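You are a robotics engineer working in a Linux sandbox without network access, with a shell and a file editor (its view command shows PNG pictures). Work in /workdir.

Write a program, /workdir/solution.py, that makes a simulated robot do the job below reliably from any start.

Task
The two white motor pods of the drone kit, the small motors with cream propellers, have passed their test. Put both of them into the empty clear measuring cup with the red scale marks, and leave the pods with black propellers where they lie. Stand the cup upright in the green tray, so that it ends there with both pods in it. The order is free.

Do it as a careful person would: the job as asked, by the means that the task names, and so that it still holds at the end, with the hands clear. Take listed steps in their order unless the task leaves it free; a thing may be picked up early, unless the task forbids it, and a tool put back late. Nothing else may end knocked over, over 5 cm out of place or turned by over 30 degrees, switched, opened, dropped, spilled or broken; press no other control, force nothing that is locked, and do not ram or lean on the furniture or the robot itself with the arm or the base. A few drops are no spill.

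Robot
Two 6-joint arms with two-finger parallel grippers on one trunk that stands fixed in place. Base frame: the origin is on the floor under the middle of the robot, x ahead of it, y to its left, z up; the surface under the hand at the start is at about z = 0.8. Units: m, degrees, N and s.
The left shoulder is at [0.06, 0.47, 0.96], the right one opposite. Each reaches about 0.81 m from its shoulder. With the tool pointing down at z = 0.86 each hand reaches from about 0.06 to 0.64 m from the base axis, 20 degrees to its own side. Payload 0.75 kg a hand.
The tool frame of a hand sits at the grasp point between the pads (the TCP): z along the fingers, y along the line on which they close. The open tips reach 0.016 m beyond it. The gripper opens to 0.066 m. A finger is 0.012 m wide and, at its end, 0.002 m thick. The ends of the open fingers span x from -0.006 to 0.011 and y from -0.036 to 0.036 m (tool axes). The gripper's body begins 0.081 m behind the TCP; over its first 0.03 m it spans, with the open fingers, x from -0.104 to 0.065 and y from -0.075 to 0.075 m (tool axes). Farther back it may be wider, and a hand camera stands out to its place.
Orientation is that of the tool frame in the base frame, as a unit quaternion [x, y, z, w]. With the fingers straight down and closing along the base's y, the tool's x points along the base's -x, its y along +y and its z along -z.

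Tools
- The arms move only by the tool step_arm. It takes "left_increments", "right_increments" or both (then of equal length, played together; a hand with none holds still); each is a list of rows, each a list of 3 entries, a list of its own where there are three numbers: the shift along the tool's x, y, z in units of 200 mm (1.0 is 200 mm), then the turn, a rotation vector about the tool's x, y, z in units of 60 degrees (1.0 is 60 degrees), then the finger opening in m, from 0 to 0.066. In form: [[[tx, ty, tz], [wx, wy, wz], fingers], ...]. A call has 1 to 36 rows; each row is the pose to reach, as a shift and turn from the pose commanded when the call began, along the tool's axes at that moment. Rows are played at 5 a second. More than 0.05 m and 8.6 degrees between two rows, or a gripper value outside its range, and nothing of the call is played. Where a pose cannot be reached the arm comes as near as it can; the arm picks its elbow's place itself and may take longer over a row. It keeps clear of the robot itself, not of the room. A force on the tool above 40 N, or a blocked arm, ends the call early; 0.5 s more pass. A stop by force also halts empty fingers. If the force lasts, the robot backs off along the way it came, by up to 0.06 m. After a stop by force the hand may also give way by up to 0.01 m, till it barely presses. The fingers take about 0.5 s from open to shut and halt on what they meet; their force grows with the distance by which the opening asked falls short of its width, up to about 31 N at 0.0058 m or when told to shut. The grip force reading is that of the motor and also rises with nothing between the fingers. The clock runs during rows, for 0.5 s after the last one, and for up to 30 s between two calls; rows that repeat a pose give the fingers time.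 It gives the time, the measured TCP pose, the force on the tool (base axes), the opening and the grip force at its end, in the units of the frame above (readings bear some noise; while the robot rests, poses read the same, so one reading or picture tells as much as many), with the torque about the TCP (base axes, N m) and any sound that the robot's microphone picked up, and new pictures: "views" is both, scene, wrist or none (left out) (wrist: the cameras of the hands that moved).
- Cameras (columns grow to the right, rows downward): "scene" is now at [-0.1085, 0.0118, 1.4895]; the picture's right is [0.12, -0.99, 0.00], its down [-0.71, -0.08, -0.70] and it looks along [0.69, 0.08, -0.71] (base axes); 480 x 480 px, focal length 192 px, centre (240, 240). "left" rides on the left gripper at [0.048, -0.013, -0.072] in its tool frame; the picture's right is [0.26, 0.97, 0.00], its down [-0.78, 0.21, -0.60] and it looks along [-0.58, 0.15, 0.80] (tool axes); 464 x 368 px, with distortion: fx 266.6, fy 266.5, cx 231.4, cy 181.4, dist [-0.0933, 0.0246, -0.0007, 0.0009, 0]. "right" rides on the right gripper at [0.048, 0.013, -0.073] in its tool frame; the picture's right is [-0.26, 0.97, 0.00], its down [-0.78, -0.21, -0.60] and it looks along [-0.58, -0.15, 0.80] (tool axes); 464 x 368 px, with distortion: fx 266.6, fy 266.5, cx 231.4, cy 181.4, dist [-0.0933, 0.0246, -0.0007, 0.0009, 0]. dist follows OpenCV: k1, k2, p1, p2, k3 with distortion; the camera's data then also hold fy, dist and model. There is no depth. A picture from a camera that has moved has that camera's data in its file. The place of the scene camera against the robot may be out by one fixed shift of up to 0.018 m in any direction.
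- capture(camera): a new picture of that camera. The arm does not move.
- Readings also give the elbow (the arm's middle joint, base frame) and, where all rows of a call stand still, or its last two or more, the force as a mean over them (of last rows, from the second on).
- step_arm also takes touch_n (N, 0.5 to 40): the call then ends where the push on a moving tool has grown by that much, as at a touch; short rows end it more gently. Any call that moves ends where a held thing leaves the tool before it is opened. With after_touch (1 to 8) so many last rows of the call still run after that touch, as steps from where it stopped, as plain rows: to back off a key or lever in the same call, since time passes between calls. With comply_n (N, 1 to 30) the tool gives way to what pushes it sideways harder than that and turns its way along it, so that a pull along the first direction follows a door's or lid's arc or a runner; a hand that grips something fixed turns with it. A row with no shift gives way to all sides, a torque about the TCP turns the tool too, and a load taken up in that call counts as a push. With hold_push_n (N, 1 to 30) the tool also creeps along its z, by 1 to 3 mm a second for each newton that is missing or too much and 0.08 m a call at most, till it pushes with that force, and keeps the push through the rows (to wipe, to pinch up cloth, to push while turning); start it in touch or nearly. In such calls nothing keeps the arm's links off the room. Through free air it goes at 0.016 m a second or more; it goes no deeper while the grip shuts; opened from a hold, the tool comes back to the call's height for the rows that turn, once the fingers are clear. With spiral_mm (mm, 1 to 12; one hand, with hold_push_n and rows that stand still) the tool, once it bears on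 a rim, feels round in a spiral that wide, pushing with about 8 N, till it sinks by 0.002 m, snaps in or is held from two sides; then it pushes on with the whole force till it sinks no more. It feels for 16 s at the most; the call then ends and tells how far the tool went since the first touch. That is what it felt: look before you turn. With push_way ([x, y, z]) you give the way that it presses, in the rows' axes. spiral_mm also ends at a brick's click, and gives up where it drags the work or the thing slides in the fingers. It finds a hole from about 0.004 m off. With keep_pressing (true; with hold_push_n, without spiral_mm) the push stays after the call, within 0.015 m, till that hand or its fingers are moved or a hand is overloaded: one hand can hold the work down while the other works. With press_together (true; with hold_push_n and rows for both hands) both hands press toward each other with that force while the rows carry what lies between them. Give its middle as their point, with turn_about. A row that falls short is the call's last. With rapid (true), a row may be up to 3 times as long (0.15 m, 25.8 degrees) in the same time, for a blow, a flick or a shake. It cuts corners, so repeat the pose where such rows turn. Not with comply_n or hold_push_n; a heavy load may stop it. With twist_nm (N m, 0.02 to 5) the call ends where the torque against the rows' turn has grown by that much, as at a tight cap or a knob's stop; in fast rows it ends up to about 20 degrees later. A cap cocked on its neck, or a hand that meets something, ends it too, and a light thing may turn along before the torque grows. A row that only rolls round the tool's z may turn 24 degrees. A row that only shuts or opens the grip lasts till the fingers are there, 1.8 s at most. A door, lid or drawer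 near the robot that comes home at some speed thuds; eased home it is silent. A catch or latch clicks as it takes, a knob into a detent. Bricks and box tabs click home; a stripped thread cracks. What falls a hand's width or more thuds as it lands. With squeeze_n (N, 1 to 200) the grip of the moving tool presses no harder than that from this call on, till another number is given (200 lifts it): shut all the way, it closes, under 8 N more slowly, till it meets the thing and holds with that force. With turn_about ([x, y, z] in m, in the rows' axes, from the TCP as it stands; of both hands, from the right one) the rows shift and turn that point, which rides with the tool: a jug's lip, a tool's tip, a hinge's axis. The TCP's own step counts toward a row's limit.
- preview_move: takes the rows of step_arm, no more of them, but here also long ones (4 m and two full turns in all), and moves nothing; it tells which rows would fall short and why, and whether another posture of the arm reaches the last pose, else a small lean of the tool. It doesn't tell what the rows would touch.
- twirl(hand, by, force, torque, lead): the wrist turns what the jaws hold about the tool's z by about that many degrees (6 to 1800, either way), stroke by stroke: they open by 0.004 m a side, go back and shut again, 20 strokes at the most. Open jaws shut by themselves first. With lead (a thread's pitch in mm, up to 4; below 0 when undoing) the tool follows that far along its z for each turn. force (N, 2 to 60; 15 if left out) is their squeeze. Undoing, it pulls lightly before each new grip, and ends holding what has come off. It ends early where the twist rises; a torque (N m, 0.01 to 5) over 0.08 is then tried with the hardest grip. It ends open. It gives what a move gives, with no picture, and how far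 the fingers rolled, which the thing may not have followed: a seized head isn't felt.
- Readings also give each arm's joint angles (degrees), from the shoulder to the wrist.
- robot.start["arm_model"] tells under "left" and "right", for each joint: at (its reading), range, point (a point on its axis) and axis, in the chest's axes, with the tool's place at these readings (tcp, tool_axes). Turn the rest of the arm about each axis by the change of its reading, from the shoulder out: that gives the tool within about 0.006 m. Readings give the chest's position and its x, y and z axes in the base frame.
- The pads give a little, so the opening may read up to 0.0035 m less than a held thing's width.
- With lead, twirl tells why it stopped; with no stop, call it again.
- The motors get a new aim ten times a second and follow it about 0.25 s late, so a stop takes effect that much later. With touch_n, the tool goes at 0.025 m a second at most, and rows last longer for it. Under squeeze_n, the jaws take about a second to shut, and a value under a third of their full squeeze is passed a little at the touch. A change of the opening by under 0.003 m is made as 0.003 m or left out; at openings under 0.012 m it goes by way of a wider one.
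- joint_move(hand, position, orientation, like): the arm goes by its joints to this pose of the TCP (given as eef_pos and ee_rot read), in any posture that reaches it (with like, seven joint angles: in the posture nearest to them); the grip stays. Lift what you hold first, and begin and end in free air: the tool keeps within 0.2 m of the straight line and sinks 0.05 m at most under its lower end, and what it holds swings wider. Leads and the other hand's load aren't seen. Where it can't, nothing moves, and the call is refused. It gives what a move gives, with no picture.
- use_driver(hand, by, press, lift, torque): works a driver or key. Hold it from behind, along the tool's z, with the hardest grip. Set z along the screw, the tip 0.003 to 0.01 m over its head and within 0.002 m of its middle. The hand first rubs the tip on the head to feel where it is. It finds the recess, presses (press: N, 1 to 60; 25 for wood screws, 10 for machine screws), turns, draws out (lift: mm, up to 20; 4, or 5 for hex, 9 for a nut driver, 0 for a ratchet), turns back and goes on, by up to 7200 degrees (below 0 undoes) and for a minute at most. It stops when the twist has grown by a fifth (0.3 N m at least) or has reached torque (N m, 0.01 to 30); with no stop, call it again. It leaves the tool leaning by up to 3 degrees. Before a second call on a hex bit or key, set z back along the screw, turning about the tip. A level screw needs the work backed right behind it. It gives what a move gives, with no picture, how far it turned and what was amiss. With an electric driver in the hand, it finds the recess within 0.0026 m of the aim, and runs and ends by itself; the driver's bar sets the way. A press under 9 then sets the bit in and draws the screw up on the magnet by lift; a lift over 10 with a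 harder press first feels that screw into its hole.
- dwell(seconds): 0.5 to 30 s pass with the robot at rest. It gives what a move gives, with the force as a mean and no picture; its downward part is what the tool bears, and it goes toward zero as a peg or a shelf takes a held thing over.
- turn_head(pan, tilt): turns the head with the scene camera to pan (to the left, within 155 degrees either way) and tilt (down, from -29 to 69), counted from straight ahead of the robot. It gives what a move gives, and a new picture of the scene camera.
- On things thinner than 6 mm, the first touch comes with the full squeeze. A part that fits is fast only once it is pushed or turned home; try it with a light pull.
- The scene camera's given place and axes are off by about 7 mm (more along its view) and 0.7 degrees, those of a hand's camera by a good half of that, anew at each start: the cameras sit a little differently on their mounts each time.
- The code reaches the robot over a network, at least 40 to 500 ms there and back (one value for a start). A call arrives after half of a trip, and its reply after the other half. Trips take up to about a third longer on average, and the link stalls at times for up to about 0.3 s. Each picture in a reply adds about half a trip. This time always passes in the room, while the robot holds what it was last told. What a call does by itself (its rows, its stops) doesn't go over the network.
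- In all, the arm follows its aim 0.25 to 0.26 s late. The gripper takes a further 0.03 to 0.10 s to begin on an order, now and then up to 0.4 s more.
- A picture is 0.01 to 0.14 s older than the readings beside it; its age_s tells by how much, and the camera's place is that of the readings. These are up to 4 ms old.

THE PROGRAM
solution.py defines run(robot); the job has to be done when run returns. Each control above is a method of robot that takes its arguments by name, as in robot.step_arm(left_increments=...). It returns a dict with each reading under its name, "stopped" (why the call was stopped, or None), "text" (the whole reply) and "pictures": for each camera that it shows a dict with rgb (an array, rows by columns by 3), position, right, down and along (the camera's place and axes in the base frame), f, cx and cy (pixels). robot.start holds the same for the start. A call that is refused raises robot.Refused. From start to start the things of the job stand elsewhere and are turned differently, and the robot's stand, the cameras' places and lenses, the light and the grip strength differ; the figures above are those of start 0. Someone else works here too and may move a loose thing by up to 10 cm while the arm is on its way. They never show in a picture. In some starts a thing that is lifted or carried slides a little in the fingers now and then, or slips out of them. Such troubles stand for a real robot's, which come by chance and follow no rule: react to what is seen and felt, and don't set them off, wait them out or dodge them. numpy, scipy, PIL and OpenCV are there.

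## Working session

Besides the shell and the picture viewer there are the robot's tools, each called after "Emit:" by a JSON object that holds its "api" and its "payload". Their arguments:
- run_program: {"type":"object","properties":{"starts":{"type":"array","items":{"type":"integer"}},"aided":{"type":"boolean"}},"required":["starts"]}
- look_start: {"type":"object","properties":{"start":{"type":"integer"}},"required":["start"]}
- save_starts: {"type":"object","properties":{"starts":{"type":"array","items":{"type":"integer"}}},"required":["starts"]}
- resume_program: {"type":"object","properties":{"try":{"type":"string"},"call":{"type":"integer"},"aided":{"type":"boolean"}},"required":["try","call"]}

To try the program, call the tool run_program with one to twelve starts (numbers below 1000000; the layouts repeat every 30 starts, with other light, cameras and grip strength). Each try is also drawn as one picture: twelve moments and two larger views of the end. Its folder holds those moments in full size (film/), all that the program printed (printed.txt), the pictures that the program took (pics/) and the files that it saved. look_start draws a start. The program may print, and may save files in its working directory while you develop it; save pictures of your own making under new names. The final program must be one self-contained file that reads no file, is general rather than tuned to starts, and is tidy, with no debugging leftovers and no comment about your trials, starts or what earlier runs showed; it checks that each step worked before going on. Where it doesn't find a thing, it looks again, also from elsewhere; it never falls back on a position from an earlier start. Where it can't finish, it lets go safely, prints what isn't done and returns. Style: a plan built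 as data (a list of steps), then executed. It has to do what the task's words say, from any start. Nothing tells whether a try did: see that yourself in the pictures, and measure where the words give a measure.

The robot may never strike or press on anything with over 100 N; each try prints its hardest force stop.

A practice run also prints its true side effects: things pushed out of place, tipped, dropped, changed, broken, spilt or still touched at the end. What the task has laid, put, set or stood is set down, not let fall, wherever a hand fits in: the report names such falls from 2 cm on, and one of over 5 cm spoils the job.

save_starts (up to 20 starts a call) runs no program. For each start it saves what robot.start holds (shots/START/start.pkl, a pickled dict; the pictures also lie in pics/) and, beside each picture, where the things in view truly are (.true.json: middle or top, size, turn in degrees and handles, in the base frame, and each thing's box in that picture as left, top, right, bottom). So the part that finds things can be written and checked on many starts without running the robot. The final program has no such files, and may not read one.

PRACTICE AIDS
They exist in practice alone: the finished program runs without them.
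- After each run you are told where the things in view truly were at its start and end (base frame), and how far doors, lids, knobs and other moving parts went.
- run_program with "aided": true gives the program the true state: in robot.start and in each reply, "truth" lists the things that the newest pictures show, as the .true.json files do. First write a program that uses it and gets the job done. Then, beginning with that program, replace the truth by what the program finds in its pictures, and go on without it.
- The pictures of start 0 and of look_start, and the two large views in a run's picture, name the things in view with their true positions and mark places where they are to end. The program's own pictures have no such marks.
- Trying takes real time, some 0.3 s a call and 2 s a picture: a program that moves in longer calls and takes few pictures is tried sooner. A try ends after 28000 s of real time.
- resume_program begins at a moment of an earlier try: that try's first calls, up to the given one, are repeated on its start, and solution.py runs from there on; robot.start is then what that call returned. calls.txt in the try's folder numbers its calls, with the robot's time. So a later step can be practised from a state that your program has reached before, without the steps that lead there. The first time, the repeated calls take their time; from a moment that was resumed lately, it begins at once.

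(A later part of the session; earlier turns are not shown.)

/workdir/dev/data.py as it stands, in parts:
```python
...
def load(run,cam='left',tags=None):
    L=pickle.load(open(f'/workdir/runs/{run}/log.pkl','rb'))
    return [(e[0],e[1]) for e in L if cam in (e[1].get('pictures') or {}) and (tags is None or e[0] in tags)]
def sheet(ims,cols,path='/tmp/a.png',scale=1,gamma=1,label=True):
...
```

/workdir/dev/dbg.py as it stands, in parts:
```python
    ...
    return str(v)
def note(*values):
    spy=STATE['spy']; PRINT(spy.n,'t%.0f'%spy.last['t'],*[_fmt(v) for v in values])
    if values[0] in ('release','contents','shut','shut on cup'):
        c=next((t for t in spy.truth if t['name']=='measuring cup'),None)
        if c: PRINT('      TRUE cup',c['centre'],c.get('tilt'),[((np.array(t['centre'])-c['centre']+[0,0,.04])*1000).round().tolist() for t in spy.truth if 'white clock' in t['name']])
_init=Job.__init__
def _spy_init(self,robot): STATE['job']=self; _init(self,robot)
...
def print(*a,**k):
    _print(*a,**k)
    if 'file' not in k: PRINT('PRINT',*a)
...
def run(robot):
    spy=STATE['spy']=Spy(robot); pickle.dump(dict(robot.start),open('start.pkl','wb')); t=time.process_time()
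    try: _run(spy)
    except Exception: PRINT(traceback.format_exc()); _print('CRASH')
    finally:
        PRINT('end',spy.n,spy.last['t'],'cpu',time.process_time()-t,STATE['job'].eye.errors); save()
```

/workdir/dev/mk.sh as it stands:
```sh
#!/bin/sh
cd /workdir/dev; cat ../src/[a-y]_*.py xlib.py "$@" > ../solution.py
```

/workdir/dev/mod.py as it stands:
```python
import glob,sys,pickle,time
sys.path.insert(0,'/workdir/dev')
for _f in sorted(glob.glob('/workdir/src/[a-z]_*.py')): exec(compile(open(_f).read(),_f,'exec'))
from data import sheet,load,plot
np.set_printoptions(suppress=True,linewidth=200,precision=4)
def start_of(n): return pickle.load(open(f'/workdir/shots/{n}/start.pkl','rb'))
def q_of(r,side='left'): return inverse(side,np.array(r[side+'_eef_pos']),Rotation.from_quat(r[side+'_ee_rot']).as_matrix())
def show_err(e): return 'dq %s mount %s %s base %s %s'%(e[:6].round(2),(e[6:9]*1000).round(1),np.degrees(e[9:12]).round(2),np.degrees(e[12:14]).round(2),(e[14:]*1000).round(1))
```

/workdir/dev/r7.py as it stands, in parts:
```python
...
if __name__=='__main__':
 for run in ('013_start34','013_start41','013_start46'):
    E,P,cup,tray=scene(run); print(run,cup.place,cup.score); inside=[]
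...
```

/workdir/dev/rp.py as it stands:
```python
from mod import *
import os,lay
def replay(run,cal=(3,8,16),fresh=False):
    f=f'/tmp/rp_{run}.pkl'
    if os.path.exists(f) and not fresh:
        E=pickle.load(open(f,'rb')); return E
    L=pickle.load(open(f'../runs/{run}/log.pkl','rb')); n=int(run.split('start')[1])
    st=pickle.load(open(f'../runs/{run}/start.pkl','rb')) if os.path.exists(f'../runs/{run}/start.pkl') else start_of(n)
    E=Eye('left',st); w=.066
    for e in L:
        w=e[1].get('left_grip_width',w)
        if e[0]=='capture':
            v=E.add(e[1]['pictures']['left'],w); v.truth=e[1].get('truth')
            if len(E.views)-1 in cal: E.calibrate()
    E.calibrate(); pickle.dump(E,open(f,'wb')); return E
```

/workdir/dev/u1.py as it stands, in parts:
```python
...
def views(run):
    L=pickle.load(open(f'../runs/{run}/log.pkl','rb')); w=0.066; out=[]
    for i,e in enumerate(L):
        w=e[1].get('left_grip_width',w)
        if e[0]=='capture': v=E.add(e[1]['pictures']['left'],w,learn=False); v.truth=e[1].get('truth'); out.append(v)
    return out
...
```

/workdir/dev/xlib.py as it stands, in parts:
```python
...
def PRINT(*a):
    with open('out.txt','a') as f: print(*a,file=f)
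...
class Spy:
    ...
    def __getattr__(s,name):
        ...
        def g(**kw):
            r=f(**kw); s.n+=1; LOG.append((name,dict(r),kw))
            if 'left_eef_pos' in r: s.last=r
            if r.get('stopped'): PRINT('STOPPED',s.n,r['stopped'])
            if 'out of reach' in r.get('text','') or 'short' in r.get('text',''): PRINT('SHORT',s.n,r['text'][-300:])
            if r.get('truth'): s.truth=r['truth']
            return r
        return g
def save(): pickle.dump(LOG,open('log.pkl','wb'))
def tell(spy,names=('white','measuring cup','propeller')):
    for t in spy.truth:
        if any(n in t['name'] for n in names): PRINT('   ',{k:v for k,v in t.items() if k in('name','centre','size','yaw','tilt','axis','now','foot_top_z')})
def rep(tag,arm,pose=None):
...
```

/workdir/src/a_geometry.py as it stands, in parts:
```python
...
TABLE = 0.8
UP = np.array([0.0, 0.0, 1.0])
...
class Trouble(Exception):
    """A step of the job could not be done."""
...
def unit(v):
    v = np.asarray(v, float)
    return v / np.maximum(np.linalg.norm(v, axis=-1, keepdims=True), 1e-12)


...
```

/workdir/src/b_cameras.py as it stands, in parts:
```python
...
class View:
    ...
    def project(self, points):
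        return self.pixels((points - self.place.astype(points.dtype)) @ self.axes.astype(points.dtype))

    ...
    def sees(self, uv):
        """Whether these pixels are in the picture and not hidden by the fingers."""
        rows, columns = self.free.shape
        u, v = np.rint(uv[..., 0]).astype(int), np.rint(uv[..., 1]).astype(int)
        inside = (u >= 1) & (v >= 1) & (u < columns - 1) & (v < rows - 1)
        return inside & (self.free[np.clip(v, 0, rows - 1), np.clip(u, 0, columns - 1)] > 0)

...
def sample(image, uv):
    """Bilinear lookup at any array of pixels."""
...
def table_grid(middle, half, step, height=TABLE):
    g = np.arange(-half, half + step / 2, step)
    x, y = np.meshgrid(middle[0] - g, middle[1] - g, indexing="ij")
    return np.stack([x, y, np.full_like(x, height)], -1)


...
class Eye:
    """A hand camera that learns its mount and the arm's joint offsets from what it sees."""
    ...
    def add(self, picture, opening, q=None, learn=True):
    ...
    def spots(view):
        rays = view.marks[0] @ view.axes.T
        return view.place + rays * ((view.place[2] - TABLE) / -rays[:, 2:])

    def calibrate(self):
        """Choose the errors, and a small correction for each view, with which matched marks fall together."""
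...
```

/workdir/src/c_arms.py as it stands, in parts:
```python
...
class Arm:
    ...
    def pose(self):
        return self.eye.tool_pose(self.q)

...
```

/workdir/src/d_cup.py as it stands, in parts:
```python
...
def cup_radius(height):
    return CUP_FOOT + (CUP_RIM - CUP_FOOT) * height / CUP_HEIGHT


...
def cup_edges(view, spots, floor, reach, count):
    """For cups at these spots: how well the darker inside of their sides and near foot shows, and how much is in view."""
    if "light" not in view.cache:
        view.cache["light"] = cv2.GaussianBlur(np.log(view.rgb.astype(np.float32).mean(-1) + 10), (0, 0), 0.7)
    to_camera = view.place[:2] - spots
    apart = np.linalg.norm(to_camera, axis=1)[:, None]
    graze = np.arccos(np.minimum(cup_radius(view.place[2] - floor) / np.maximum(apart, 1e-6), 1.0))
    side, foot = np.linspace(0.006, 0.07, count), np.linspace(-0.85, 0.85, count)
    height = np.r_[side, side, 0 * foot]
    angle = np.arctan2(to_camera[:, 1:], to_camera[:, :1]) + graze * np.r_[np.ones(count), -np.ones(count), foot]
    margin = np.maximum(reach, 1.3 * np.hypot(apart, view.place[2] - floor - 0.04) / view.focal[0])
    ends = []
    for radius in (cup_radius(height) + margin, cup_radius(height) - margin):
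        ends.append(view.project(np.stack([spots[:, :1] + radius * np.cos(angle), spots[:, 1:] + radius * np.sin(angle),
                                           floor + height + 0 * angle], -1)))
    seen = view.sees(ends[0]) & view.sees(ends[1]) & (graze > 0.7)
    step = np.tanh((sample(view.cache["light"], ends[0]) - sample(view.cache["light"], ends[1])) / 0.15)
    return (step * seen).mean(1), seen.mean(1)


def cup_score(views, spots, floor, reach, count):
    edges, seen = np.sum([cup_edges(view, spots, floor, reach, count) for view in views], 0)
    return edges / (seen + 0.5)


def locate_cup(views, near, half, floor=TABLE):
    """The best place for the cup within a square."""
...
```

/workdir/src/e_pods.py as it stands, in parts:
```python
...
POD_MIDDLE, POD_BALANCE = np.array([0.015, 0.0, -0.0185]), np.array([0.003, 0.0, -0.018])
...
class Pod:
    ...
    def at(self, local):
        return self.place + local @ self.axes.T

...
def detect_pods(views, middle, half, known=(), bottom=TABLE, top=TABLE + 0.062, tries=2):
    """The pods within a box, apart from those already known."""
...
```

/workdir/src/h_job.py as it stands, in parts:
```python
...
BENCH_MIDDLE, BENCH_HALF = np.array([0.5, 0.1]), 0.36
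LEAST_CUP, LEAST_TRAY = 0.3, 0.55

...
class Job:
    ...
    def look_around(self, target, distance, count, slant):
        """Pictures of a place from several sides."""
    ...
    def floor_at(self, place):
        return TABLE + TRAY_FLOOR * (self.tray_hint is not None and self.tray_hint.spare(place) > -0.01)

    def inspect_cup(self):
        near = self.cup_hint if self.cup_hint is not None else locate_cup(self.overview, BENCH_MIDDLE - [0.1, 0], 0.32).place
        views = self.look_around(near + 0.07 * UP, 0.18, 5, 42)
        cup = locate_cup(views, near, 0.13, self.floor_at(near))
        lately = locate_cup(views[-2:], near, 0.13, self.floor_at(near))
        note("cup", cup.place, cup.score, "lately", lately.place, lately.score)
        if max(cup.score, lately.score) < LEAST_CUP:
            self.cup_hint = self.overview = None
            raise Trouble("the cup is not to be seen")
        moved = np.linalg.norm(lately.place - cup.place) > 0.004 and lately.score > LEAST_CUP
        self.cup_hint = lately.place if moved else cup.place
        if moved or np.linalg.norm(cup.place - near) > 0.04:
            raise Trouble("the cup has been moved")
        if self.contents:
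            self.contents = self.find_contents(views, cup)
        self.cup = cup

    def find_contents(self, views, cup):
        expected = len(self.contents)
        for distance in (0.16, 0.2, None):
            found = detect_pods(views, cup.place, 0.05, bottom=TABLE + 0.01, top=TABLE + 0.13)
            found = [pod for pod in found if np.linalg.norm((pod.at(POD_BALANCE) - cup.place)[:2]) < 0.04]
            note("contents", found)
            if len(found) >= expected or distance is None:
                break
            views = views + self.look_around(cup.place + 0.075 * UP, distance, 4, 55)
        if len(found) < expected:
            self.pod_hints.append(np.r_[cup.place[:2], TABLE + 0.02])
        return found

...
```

View /workdir/runs/015_start7/film.png

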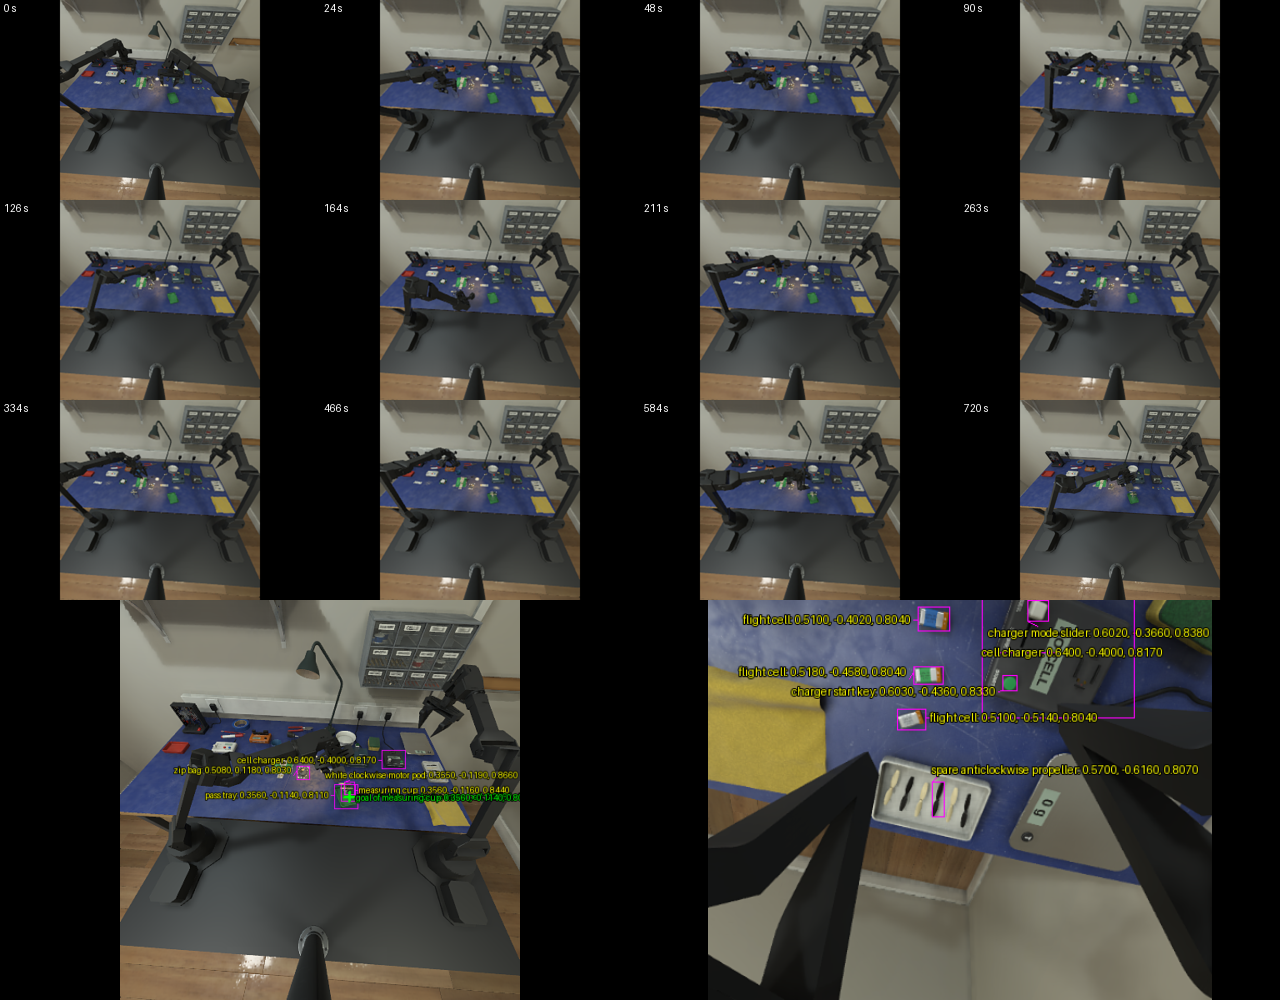

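```bash
cd /workdir/dev; cat > sh.py <<'EOF'
from mod import *
L=pickle.load(open(f'../runs/{sys.argv[1]}/log.pkl','rb'))
P=[(i+1,c,p['rgb']) for i,e in enumerate(L) for c,p in (e[1].get('pictures') or {}).items() if c!='scene']
want=set()
for part in sys.argv[2].split(','):
    a=[int(x) for x in part.split('-')]; want|=set(range(a[0],a[-1]+1))
P=[p for p in P if p[0] in want]
cols=int(sys.argv[3]) if len(sys.argv)>3 else 4
sheet([p[2] for p in P],cols,label=[f'{p[0]}' for p in P],gamma=0.75,scale=float(sys.argv[4]) if len(sys.argv)>4 else 0.85)
EOF
python sh.py 015_start7 55,61,64,70,110,115,121-132,146-176 5 0.8
```

```text
(no output)
```

View /tmp/a.png

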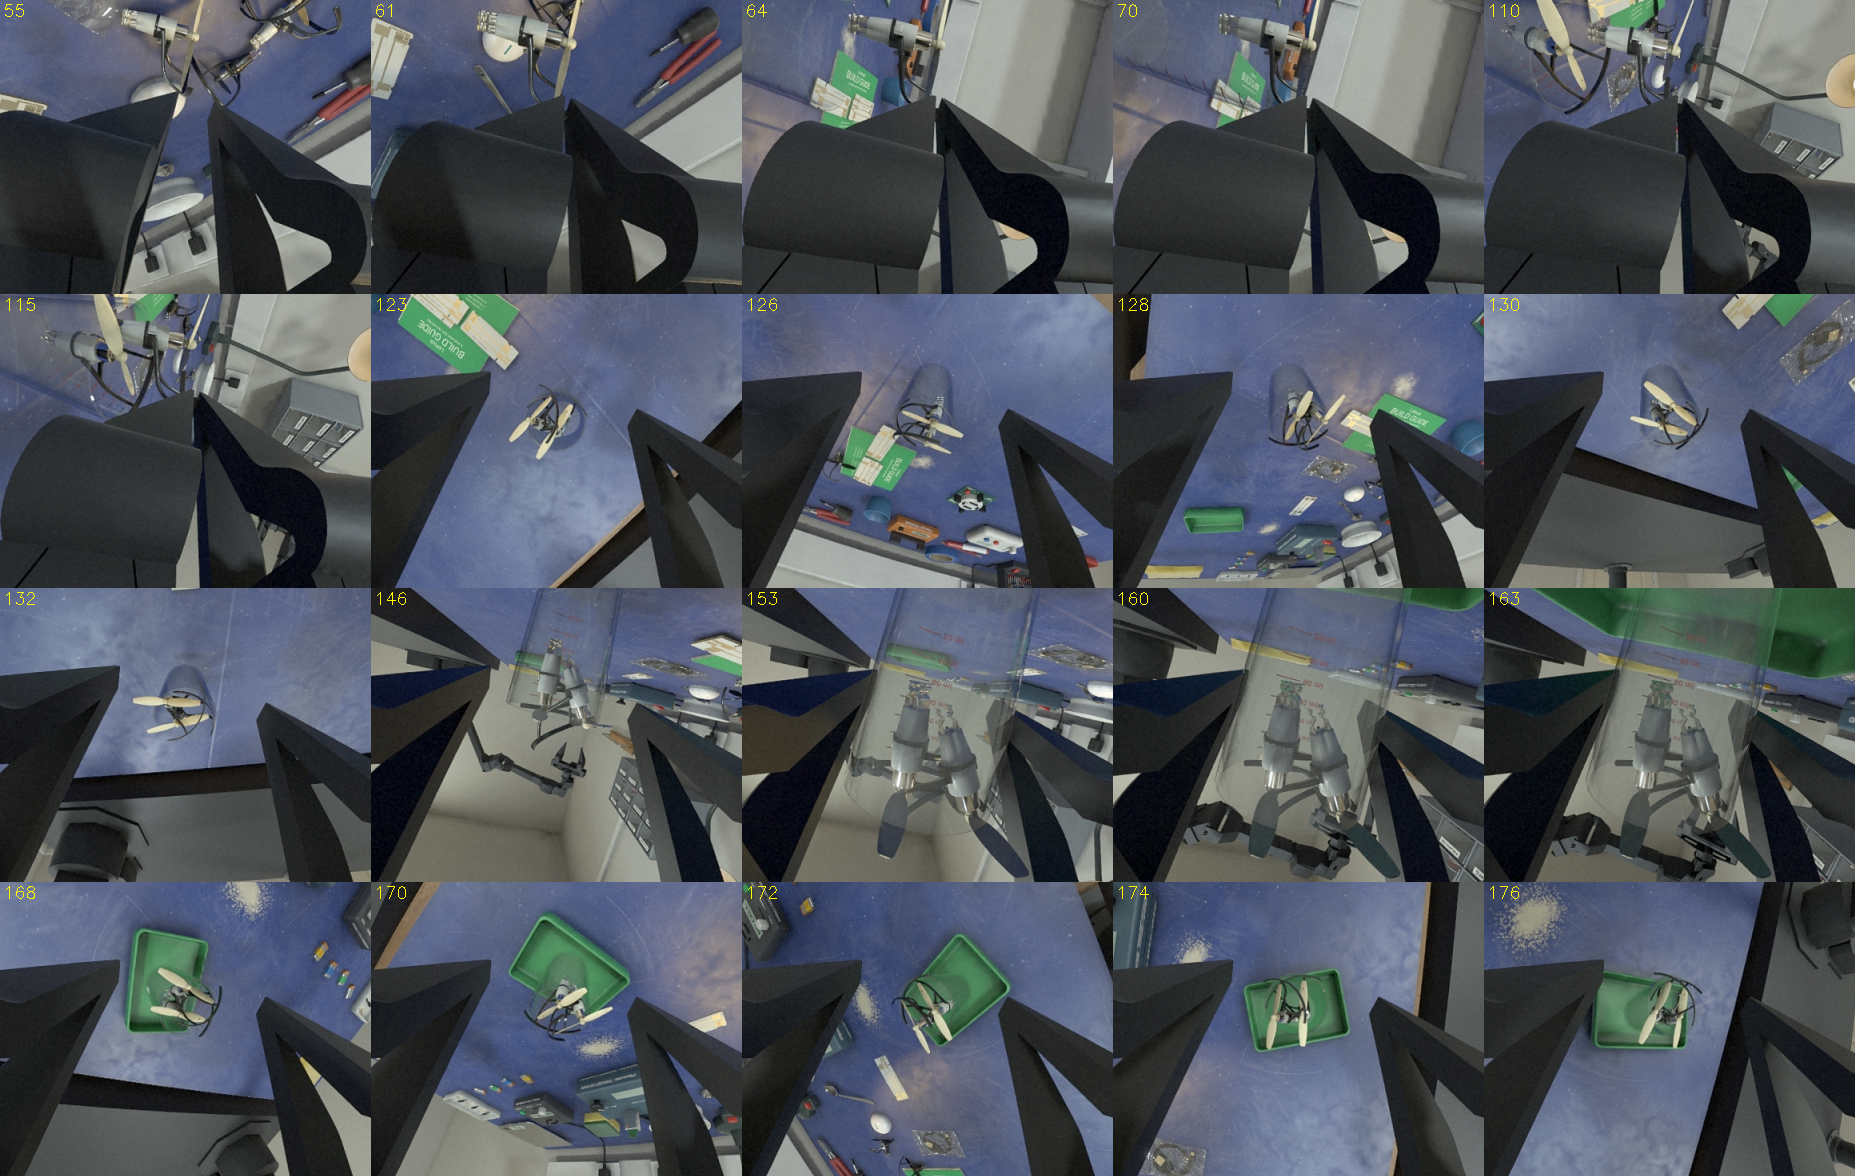

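```bash
cd /workdir/dev; cat >> rp.py <<'EOF'
def views_of(run):
    """All left views of a full run, by call number, with the run's last calibration."""
    f=f'/tmp/vw_{run}.pkl'
    if os.path.exists(f): return pickle.load(open(f,'rb'))
    L=pickle.load(open(f'../runs/{run}/log.pkl','rb')); st=pickle.load(open(f'../runs/{run}/start.pkl','rb')); E=Eye('left',st); w=.066; V={}
    saved=pickle.load(open(f'../runs/{run}/eye.pkl','rb')) if os.path.exists(f'../runs/{run}/eye.pkl') else None
    if saved: E.errors=saved['errors']
    for i,e in enumerate(L):
        w=e[1].get('left_grip_width',w)
        if e[0]=='capture' and 'left' in e[1]['pictures']:
            p=e[1]['pictures']['left']; learn=not saved and w>.064 and p['along'][2]<-.5 and len(E.keys)<45
            v=V[i+1]=E.add(p,w,learn=learn); v.truth=e[1].get('truth')
            if learn and len(E.keys) in (4,9,20): E.calibrate()
            if saved and i+1 in saved['poses']: v.place,v.axes=saved['poses'][i+1]
    if not saved: E.calibrate()
    E.pairs=E.keys=[]
    for v in V.values(): v.marks=None
    pickle.dump((E,V),open(f,'wb')); return E,V
def span(V,a,b): return [v for k,v in V.items() if a<=k<=b]
EOF
python - <<'EOF'
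s=open('/workdir/dev/dbg.py').read()
s=s.replace("STATE['job'].eye.errors); save()","STATE['job'].eye.errors); save(); e=STATE['job'].eye\n        pickle.dump(dict(errors=e.errors,poses={v.call:(v.place,v.axes) for v in e.views},notes=NOTES),open('eye.pkl','wb'))")
s=s.replace("def note(*values):\n","NOTES=[]\ndef _plain(v): return [_plain(x) for x in v] if isinstance(v,list) else dict(v.__dict__) if isinstance(v,(Pod,Cup,Tray)) else v\ndef note(*values):\n    NOTES.append((STATE['spy'].n,_plain(list(values))))\n")
open('/workdir/dev/dbg.py','w').write(s)
EOF
cat > r8.py <<'EOF'
from rp import *
E,V=views_of('015_start7')
def prof(views,cup):
    for v in views:
        to=v.place[:2]-cup[:2]; gr=np.arccos(min(cup_radius(v.place[2]-cup[2])/np.linalg.norm(to),1))
        if gr<.7: continue
        for s in (1,-1):
          for h in (np.linspace(.004,.02,8),np.linspace(.04,.06,8)):
            a=np.arctan2(to[1],to[0])+s*gr; f=lambda d:sample(v.rgb.astype(np.float32),v.project(cup+np.c_[(cup_radius(h)+d)*np.cos(a),(cup_radius(h)+d)*np.sin(a),h])).mean(0).round().astype(int)
            print(f(.002),f(-.0015),f(-.004),end=' | ')
        print()
prof(span(V,24,33),np.array([.3578,.2507,.8])); print(); prof(span(V,167,186),np.array([.3625,-.1145,.803]))
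for k in (146,153): print(k)
ims=[]
for k in (168,170,172,176):
    v=V[k]; u=v.project(np.array([.3625,-.1145,.83])); M=np.array([[3,0,3*(75-u[0])],[0,3,3*(75-u[1])]],float); ims.append(cv2.warpAffine(v.rgb,M,(450,450),flags=cv2.INTER_CUBIC))
c=[np.log(i.astype(np.float32)+10) for i in ims]; g=lambda a:np.repeat((np.clip(a,0,1)*255).astype(np.uint8)[...,None],3,-1)
sheet(ims+[g((a.max(-1)-a.min(-1))) for a in c],4)
EOF
python r8.py
```

```text
[ 71  75 101] [53 57 84] [41 44 71] | [75 77 97] [47 49 75] [37 40 66] | [ 60  70 103] [41 50 79] [49 57 80] | [56 66 97] [34 43 73] [43 52 77] | 
[54 61 91] [42 51 85] [38 47 75] | [60 67 97] [40 50 81] [35 44 72] | [71 73 92] [44 52 77] [55 60 77] | [64 67 91] [41 48 74] [56 62 82] | 
[ 81  92 124] [42 52 83] [50 60 84] | [ 79  90 123] [35 46 76] [49 58 83] | [ 72  80 103] [45 54 82] [43 51 76] | [ 70  80 110] [38 45 71] [59 66 86] | 
[ 89 101 132] [51 63 96] [57 67 96] | [ 74  86 119] [45 55 84] [63 72 98] | [ 84  97 128] [ 55  66 101] [48 59 92] | [ 86  97 133] [49 59 93] [46 55 84] | 

[ 71 131  85] [ 54 105  66] [49 92 60] | [129 153 113] [167 173 134] [173 177 138] | [ 70 116  80] [ 53 105  65] [50 89 53] | [44 77 52] [42 87 53] [46 83 54] | 
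[ 52 118  68] [ 48 104  62] [44 89 55] | [41 90 54] [43 91 55] [38 76 50] | [ 52 116  68] [43 95 56] [47 90 58] | [ 55 114  70] [ 87 120  83] [141 159 122] | 
[41 87 50] [45 91 55] [40 86 51] | [31 66 38] [41 79 50] [39 76 48] | [48 97 59] [44 93 56] [41 83 51] | [38 77 46] [42 85 56] [38 76 48] | 
[168 171 135] [151 159 121] [142 150 117] | [ 73 109  80] [39 73 56] [43 74 57] | [ 66 104  74] [52 96 62] [44 85 54] | [40 73 48] [36 71 53] [36 67 46] | 
[173 175 138] [154 161 125] [141 150 116] | [ 76 112  84] [38 74 55] [44 75 57] | [ 69 108  77] [ 53 100  63] [46 88 56] | [41 75 49] [38 74 55] [38 71 48] | 
[44 92 53] [46 94 56] [42 89 53] | [32 70 40] [41 80 51] [40 78 51] | [ 51 104  63] [46 97 60] [41 85 53] | [40 82 49] [42 85 58] [42 79 54] | 
[ 49 113  65] [46 98 59] [41 84 52] | [40 87 52] [40 87 52] [36 73 47] | [ 48 109  63] [40 89 52] [45 85 55] | [ 50 106  64] [ 82 113  78] [138 154 119] | 
[ 67 121  79] [ 59 107  72] [ 64 102  75] | [123 145 108] [164 169 132] [164 169 131] | [ 65 110  75] [47 97 60] [51 85 51] | [43 74 50] [40 83 50] [43 78 51] | 
146
153
```

View /tmp/a.png

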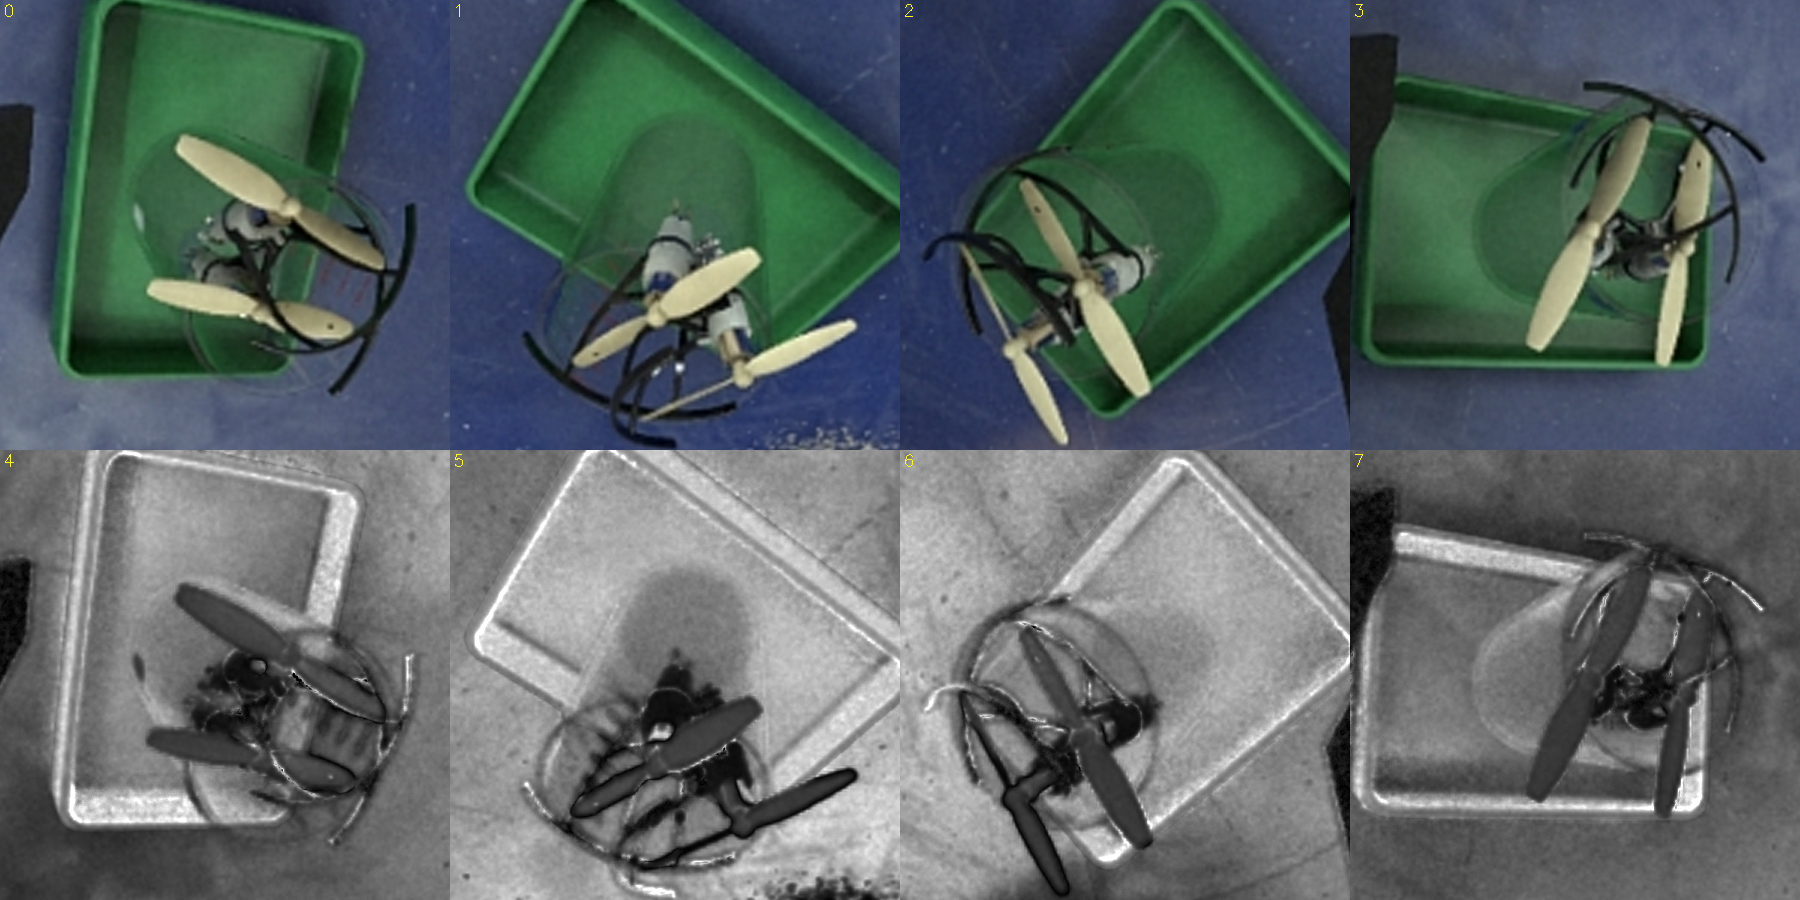

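```bash
cd /workdir/dev; cat > r9.py <<'EOF'
from rp import *
E,V=views_of('015_start7'); c0=np.array([.3578,.2507,.8]); c1=np.array([.3625,-.1145,.803])
S=[('mat',span(V,24,33),c0,.13),('mat2p',span(V,121,132),c0,.13),('last2',span(V,129,132),c0,.13),('tray',span(V,167,176),c1,.13),('tray',span(V,177,186),c1,.13),('trayL2',span(V,173,176),c1,.13),('trayL2',span(V,183,186),c1,.13),('survey',span(V,1,22),c0,.2),('survT',span(V,187,204),c1,.2)]+[(str(k),[V[k]],c0,.1) for k in (64,70,110,115,146)]
E2=replay('013_start34'); S+=[('34sv',E2.views[:9],np.array([.4059,.0984,.8]),.2),('34',E2.views[17:],np.array([.4059,.0984,.8]),.13)]
def make(chan,sat,big,cream):
  def cup_edges(view, spots, floor, reach, count):
    if "light" not in view.cache:
        c=view.rgb.astype(np.float32); view.cache["light"] = cv2.GaussianBlur(np.log(chan(c) + 10), (0, 0), 0.7)
    to_camera = view.place[:2] - spots
    apart = np.linalg.norm(to_camera, axis=1)[:, None]
    graze = np.arccos(np.minimum(cup_radius(view.place[2] - floor) / np.maximum(apart, 1e-6), 1.0))
    side, foot = np.linspace(0.006, cream, count), np.linspace(-0.85, 0.85, count)
    height = np.r_[side, side, 0 * foot]
    angle = np.arctan2(to_camera[:, 1:], to_camera[:, :1]) + graze * np.r_[np.ones(count), -np.ones(count), foot]
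    margin = np.maximum(reach, 1.3 * np.hypot(apart, view.place[2] - floor - 0.04) / view.focal[0])
    ends = []
    for radius in (cup_radius(height) + margin, cup_radius(height) - margin):
        ends.append(view.project(np.stack([spots[:, :1] + radius * np.cos(angle), spots[:, 1:] + radius * np.sin(angle), floor + height + 0 * angle], -1)))
    seen = view.sees(ends[0]) & view.sees(ends[1]) & (graze > 0.7)
    d=(sample(view.cache["light"], ends[0]) - sample(view.cache["light"], ends[1]))
    step = np.tanh(d/sat)/(1+(d/big)**4)
    return (step * seen).mean(1), seen.mean(1)
  return cup_edges
import mod
mean=lambda c:c.mean(-1); mx=lambda c:c.max(-1); mx2=lambda c:np.maximum(c.max(-1)-.5*c.min(-1),0)
print([s[0] for s in S])
for name,a in dict(old=(mean,.15,9,.07),mx=(mx,.15,9,.07),mx08=(mx,.08,9,.07),mx08b=(mx,.08,.5,.07),mx08b4=(mx,.08,.4,.07),mx05b=(mx,.05,.5,.07),mx2=(mx2,.08,.6,.07),short=(mx,.08,.5,.055)).items():
    mod.cup_edges=make(*a); out=[]
    for n,Vs,c,half in S:
        for v in Vs: v.cache={}
        t=locate_cup(Vs,c,.003,c[2]); sp=table_grid(c,half,.003)[...,:2].reshape(-1,2); sc=cup_score(Vs,sp,c[2],.002,6); far=np.linalg.norm(sp-c[:2],axis=1)>(.008 if len(Vs)>1 else .015)
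        out.append('%2.0f:%2.0f/%2.0f'%(100*t.score,100*sc[~far].max(),100*sc[far].max()))
    print('%-6s'%name,' '.join(out))
EOF
python r9.py
```

```text
['mat', 'mat2p', 'last2', 'tray', 'tray', 'trayL2', 'trayL2', 'survey', 'survT', '64', '70', '110', '115', '146', '34sv', '34']
old    75:80/29 74:78/32 69:70/30 27:33/29 27:28/30 37:42/33 29:25/35 79:77/49 14:17/40 28:31/26 33:33/32 27:30/34 34:22/36 42:43/35 71:66/29 67:75/25
mx     69:77/25 67:75/27 64:67/30 28:33/28 29:29/32 31:34/39 30:35/34 75:75/49 15:19/40 26:30/29 26:27/29 22:29/32 26:19/38 40:42/33 70:64/27 61:74/27
mx08   83:86/29 81:84/35 73:74/39 41:43/35 41:38/39 42:45/44 42:44/41 87:86/50 22:27/46 28:31/31 30:30/35 31:35/37 36:25/40 45:45/38 83:79/34 78:83/33
mx08b  80:78/29 79:76/32 70:64/37 41:44/33 41:39/36 41:44/41 43:42/39 82:81/36 23:27/45 27:24/29 29:28/33 31:34/34 35:25/33 42:41/37 79:75/32 77:78/32
mx08b4 77:71/28 76:70/30 66:60/35 41:44/32 40:39/35 40:43/40 43:43/37 78:76/34 24:27/44 26:19/28 28:26/33 31:33/32 35:25/32 42:37/35 77:72/32 76:72/32
mx05b  85:80/35 83:79/38 73:68/43 48:48/41 48:44/43 47:48/43 50:47/45 86:84/39 28:30/53 28:24/32 30:29/38 35:35/39 41:28/36 46:42/41 84:80/39 83:80/35
mx2    71:76/32 69:74/33 66:66/36 38:40/35 38:38/37 34:30/41 44:46/36 81:81/42 27:32/44 22:27/31 26:22/30 30:30/39 39:32/40 43:40/39 77:72/33 67:79/31
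short  80:78/28 81:78/31 73:67/40 43:48/37 43:44/44 44:44/41 48:45/40 82:83/38 29:32/52 26:27/32 33:34/33 31:34/34 31:31/30 46:48/40 79:75/33 78:79/37
```

```bash
cd /workdir/dev; python - <<'EOF'
s=open('../src/d_cup.py').read()
s=s.replace('np.log(view.rgb.astype(np.float32).mean(-1) + 10)','np.log(view.rgb.astype(np.float32).max(-1) + 10)')
s=s.replace('''    step = np.tanh((sample(view.cache["light"], ends[0]) - sample(view.cache["light"], ends[1])) / 0.15)
    return (step * seen).mean(1), seen.mean(1)''','''    step = sample(view.cache["light"], ends[0]) - sample(view.cache["light"], ends[1])
    return (np.tanh(step / 0.07) / (1 + (step / 0.55) ** 4) * seen).mean(1), seen.mean(1)''')
s=s.replace("np.linspace(0.006, 0.07, count)","np.linspace(0.006, 0.064, count)")
open('../src/d_cup.py','w').write(s)
s=open('../src/h_job.py').read()
i=s.index('    def inspect_cup'); j=s.index('    def find_contents')
s=s[:i]+'''    def inspect_cup(self):
        near = self.cup_hint if self.cup_hint is not None else locate_cup(self.overview, BENCH_MIDDLE - [0.1, 0], 0.32).place
        views, floor = self.look_around(near + 0.05 * UP, 0.2, 5, 45), self.floor_at(near)
        cup, lately = locate_cup(views, near, 0.13, floor), locate_cup(views[-2:], near, 0.13, floor)
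        note("cup", cup.place, cup.score, "lately", lately.place, lately.score)
        if lately.score > CLEAR_CUP and np.linalg.norm(lately.place - cup.place) > 0.004:
            self.cup_hint = lately.place
            raise Trouble("the cup has been moved")
        least = FAINT_CUP if self.contents else CLEAR_CUP - 0.1
        if cup.score < CLEAR_CUP and self.contents:
            aloft = detect_pods(views, near, 0.11, bottom=TABLE + 0.05, top=TABLE + 0.13)
            middles = [pod.at(POD_MIDDLE) for pod in aloft if pod.at(POD_MIDDLE)[2] > TABLE + 0.045]
            if middles:
                cup = locate_cup(views, np.mean(middles, 0), 0.012, floor)
            else:
                least = CLEAR_CUP - 0.1
            note("cup by pods", cup.place, cup.score, aloft)
        if cup.score < least:
            self.cup_hint = self.overview = None
            raise Trouble("the cup is not to be seen")
        self.cup_hint = cup.place
        if np.linalg.norm(cup.place - near) > 0.04:
            raise Trouble("the cup has been moved")
        if self.contents:
            self.contents = self.find_contents(views, cup)
        self.cup = cup

'''+s[j:]
s=s.replace("LEAST_CUP, LEAST_TRAY = 0.3, 0.55","FAINT_CUP, CLEAR_CUP, LEAST_TRAY = 0.2, 0.58, 0.55")
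open('../src/h_job.py','w').write(s)

s=open('dbg.py').read()
s=s.replace("_init=Job","""    if values[0] in ('release','held','ready') and spy.truth:
        j=STATE['job']; c=next((t for t in spy.truth if t['name']=='measuring cup'),None); pod=values[1]
        P=[t for t in spy.truth if t['name']=='propeller']
        if c and P and j.cup is not None:
            off=j.cup.place+[0,0,.04]-c['centre']; p=min(P,key=lambda t:np.linalg.norm(t['centre']+off-pod.place)); T=j.arm.pose[1]
            PRINT('      hub err(tool)',((p['centre']+off-pod.place)@T*1000).round(1),'axis err',np.degrees(np.cross(pod.axes[:,2],unit(p['axis']))@T).round(1),'q',j.arm.q.round())
_init=Job""")
open('dbg.py','w').write(s)
s=open('xlib.py').read()
s=s.replace("            if r.get('truth'): s.truth=r['truth']\n","""            if r.get('truth'):
                s.truth=r['truth']
                for t in s.truth:
                    if t['name'] in ('measuring cup','pass tray'):
                        o=s.where.get(t['name']); s.where[t['name']]=t['centre']
                        if o and np.abs(np.subtract(o,t['centre'])).max()>.0025: PRINT('   ## moved',s.n,t['name'],o,t['centre'],t.get('tilt'))
""").replace("s.n=0;","s.n=0; s.where={};")
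open('xlib.py','w').write(s)
EOF
./mk.sh dbg.py
```

```text
(no output)
```

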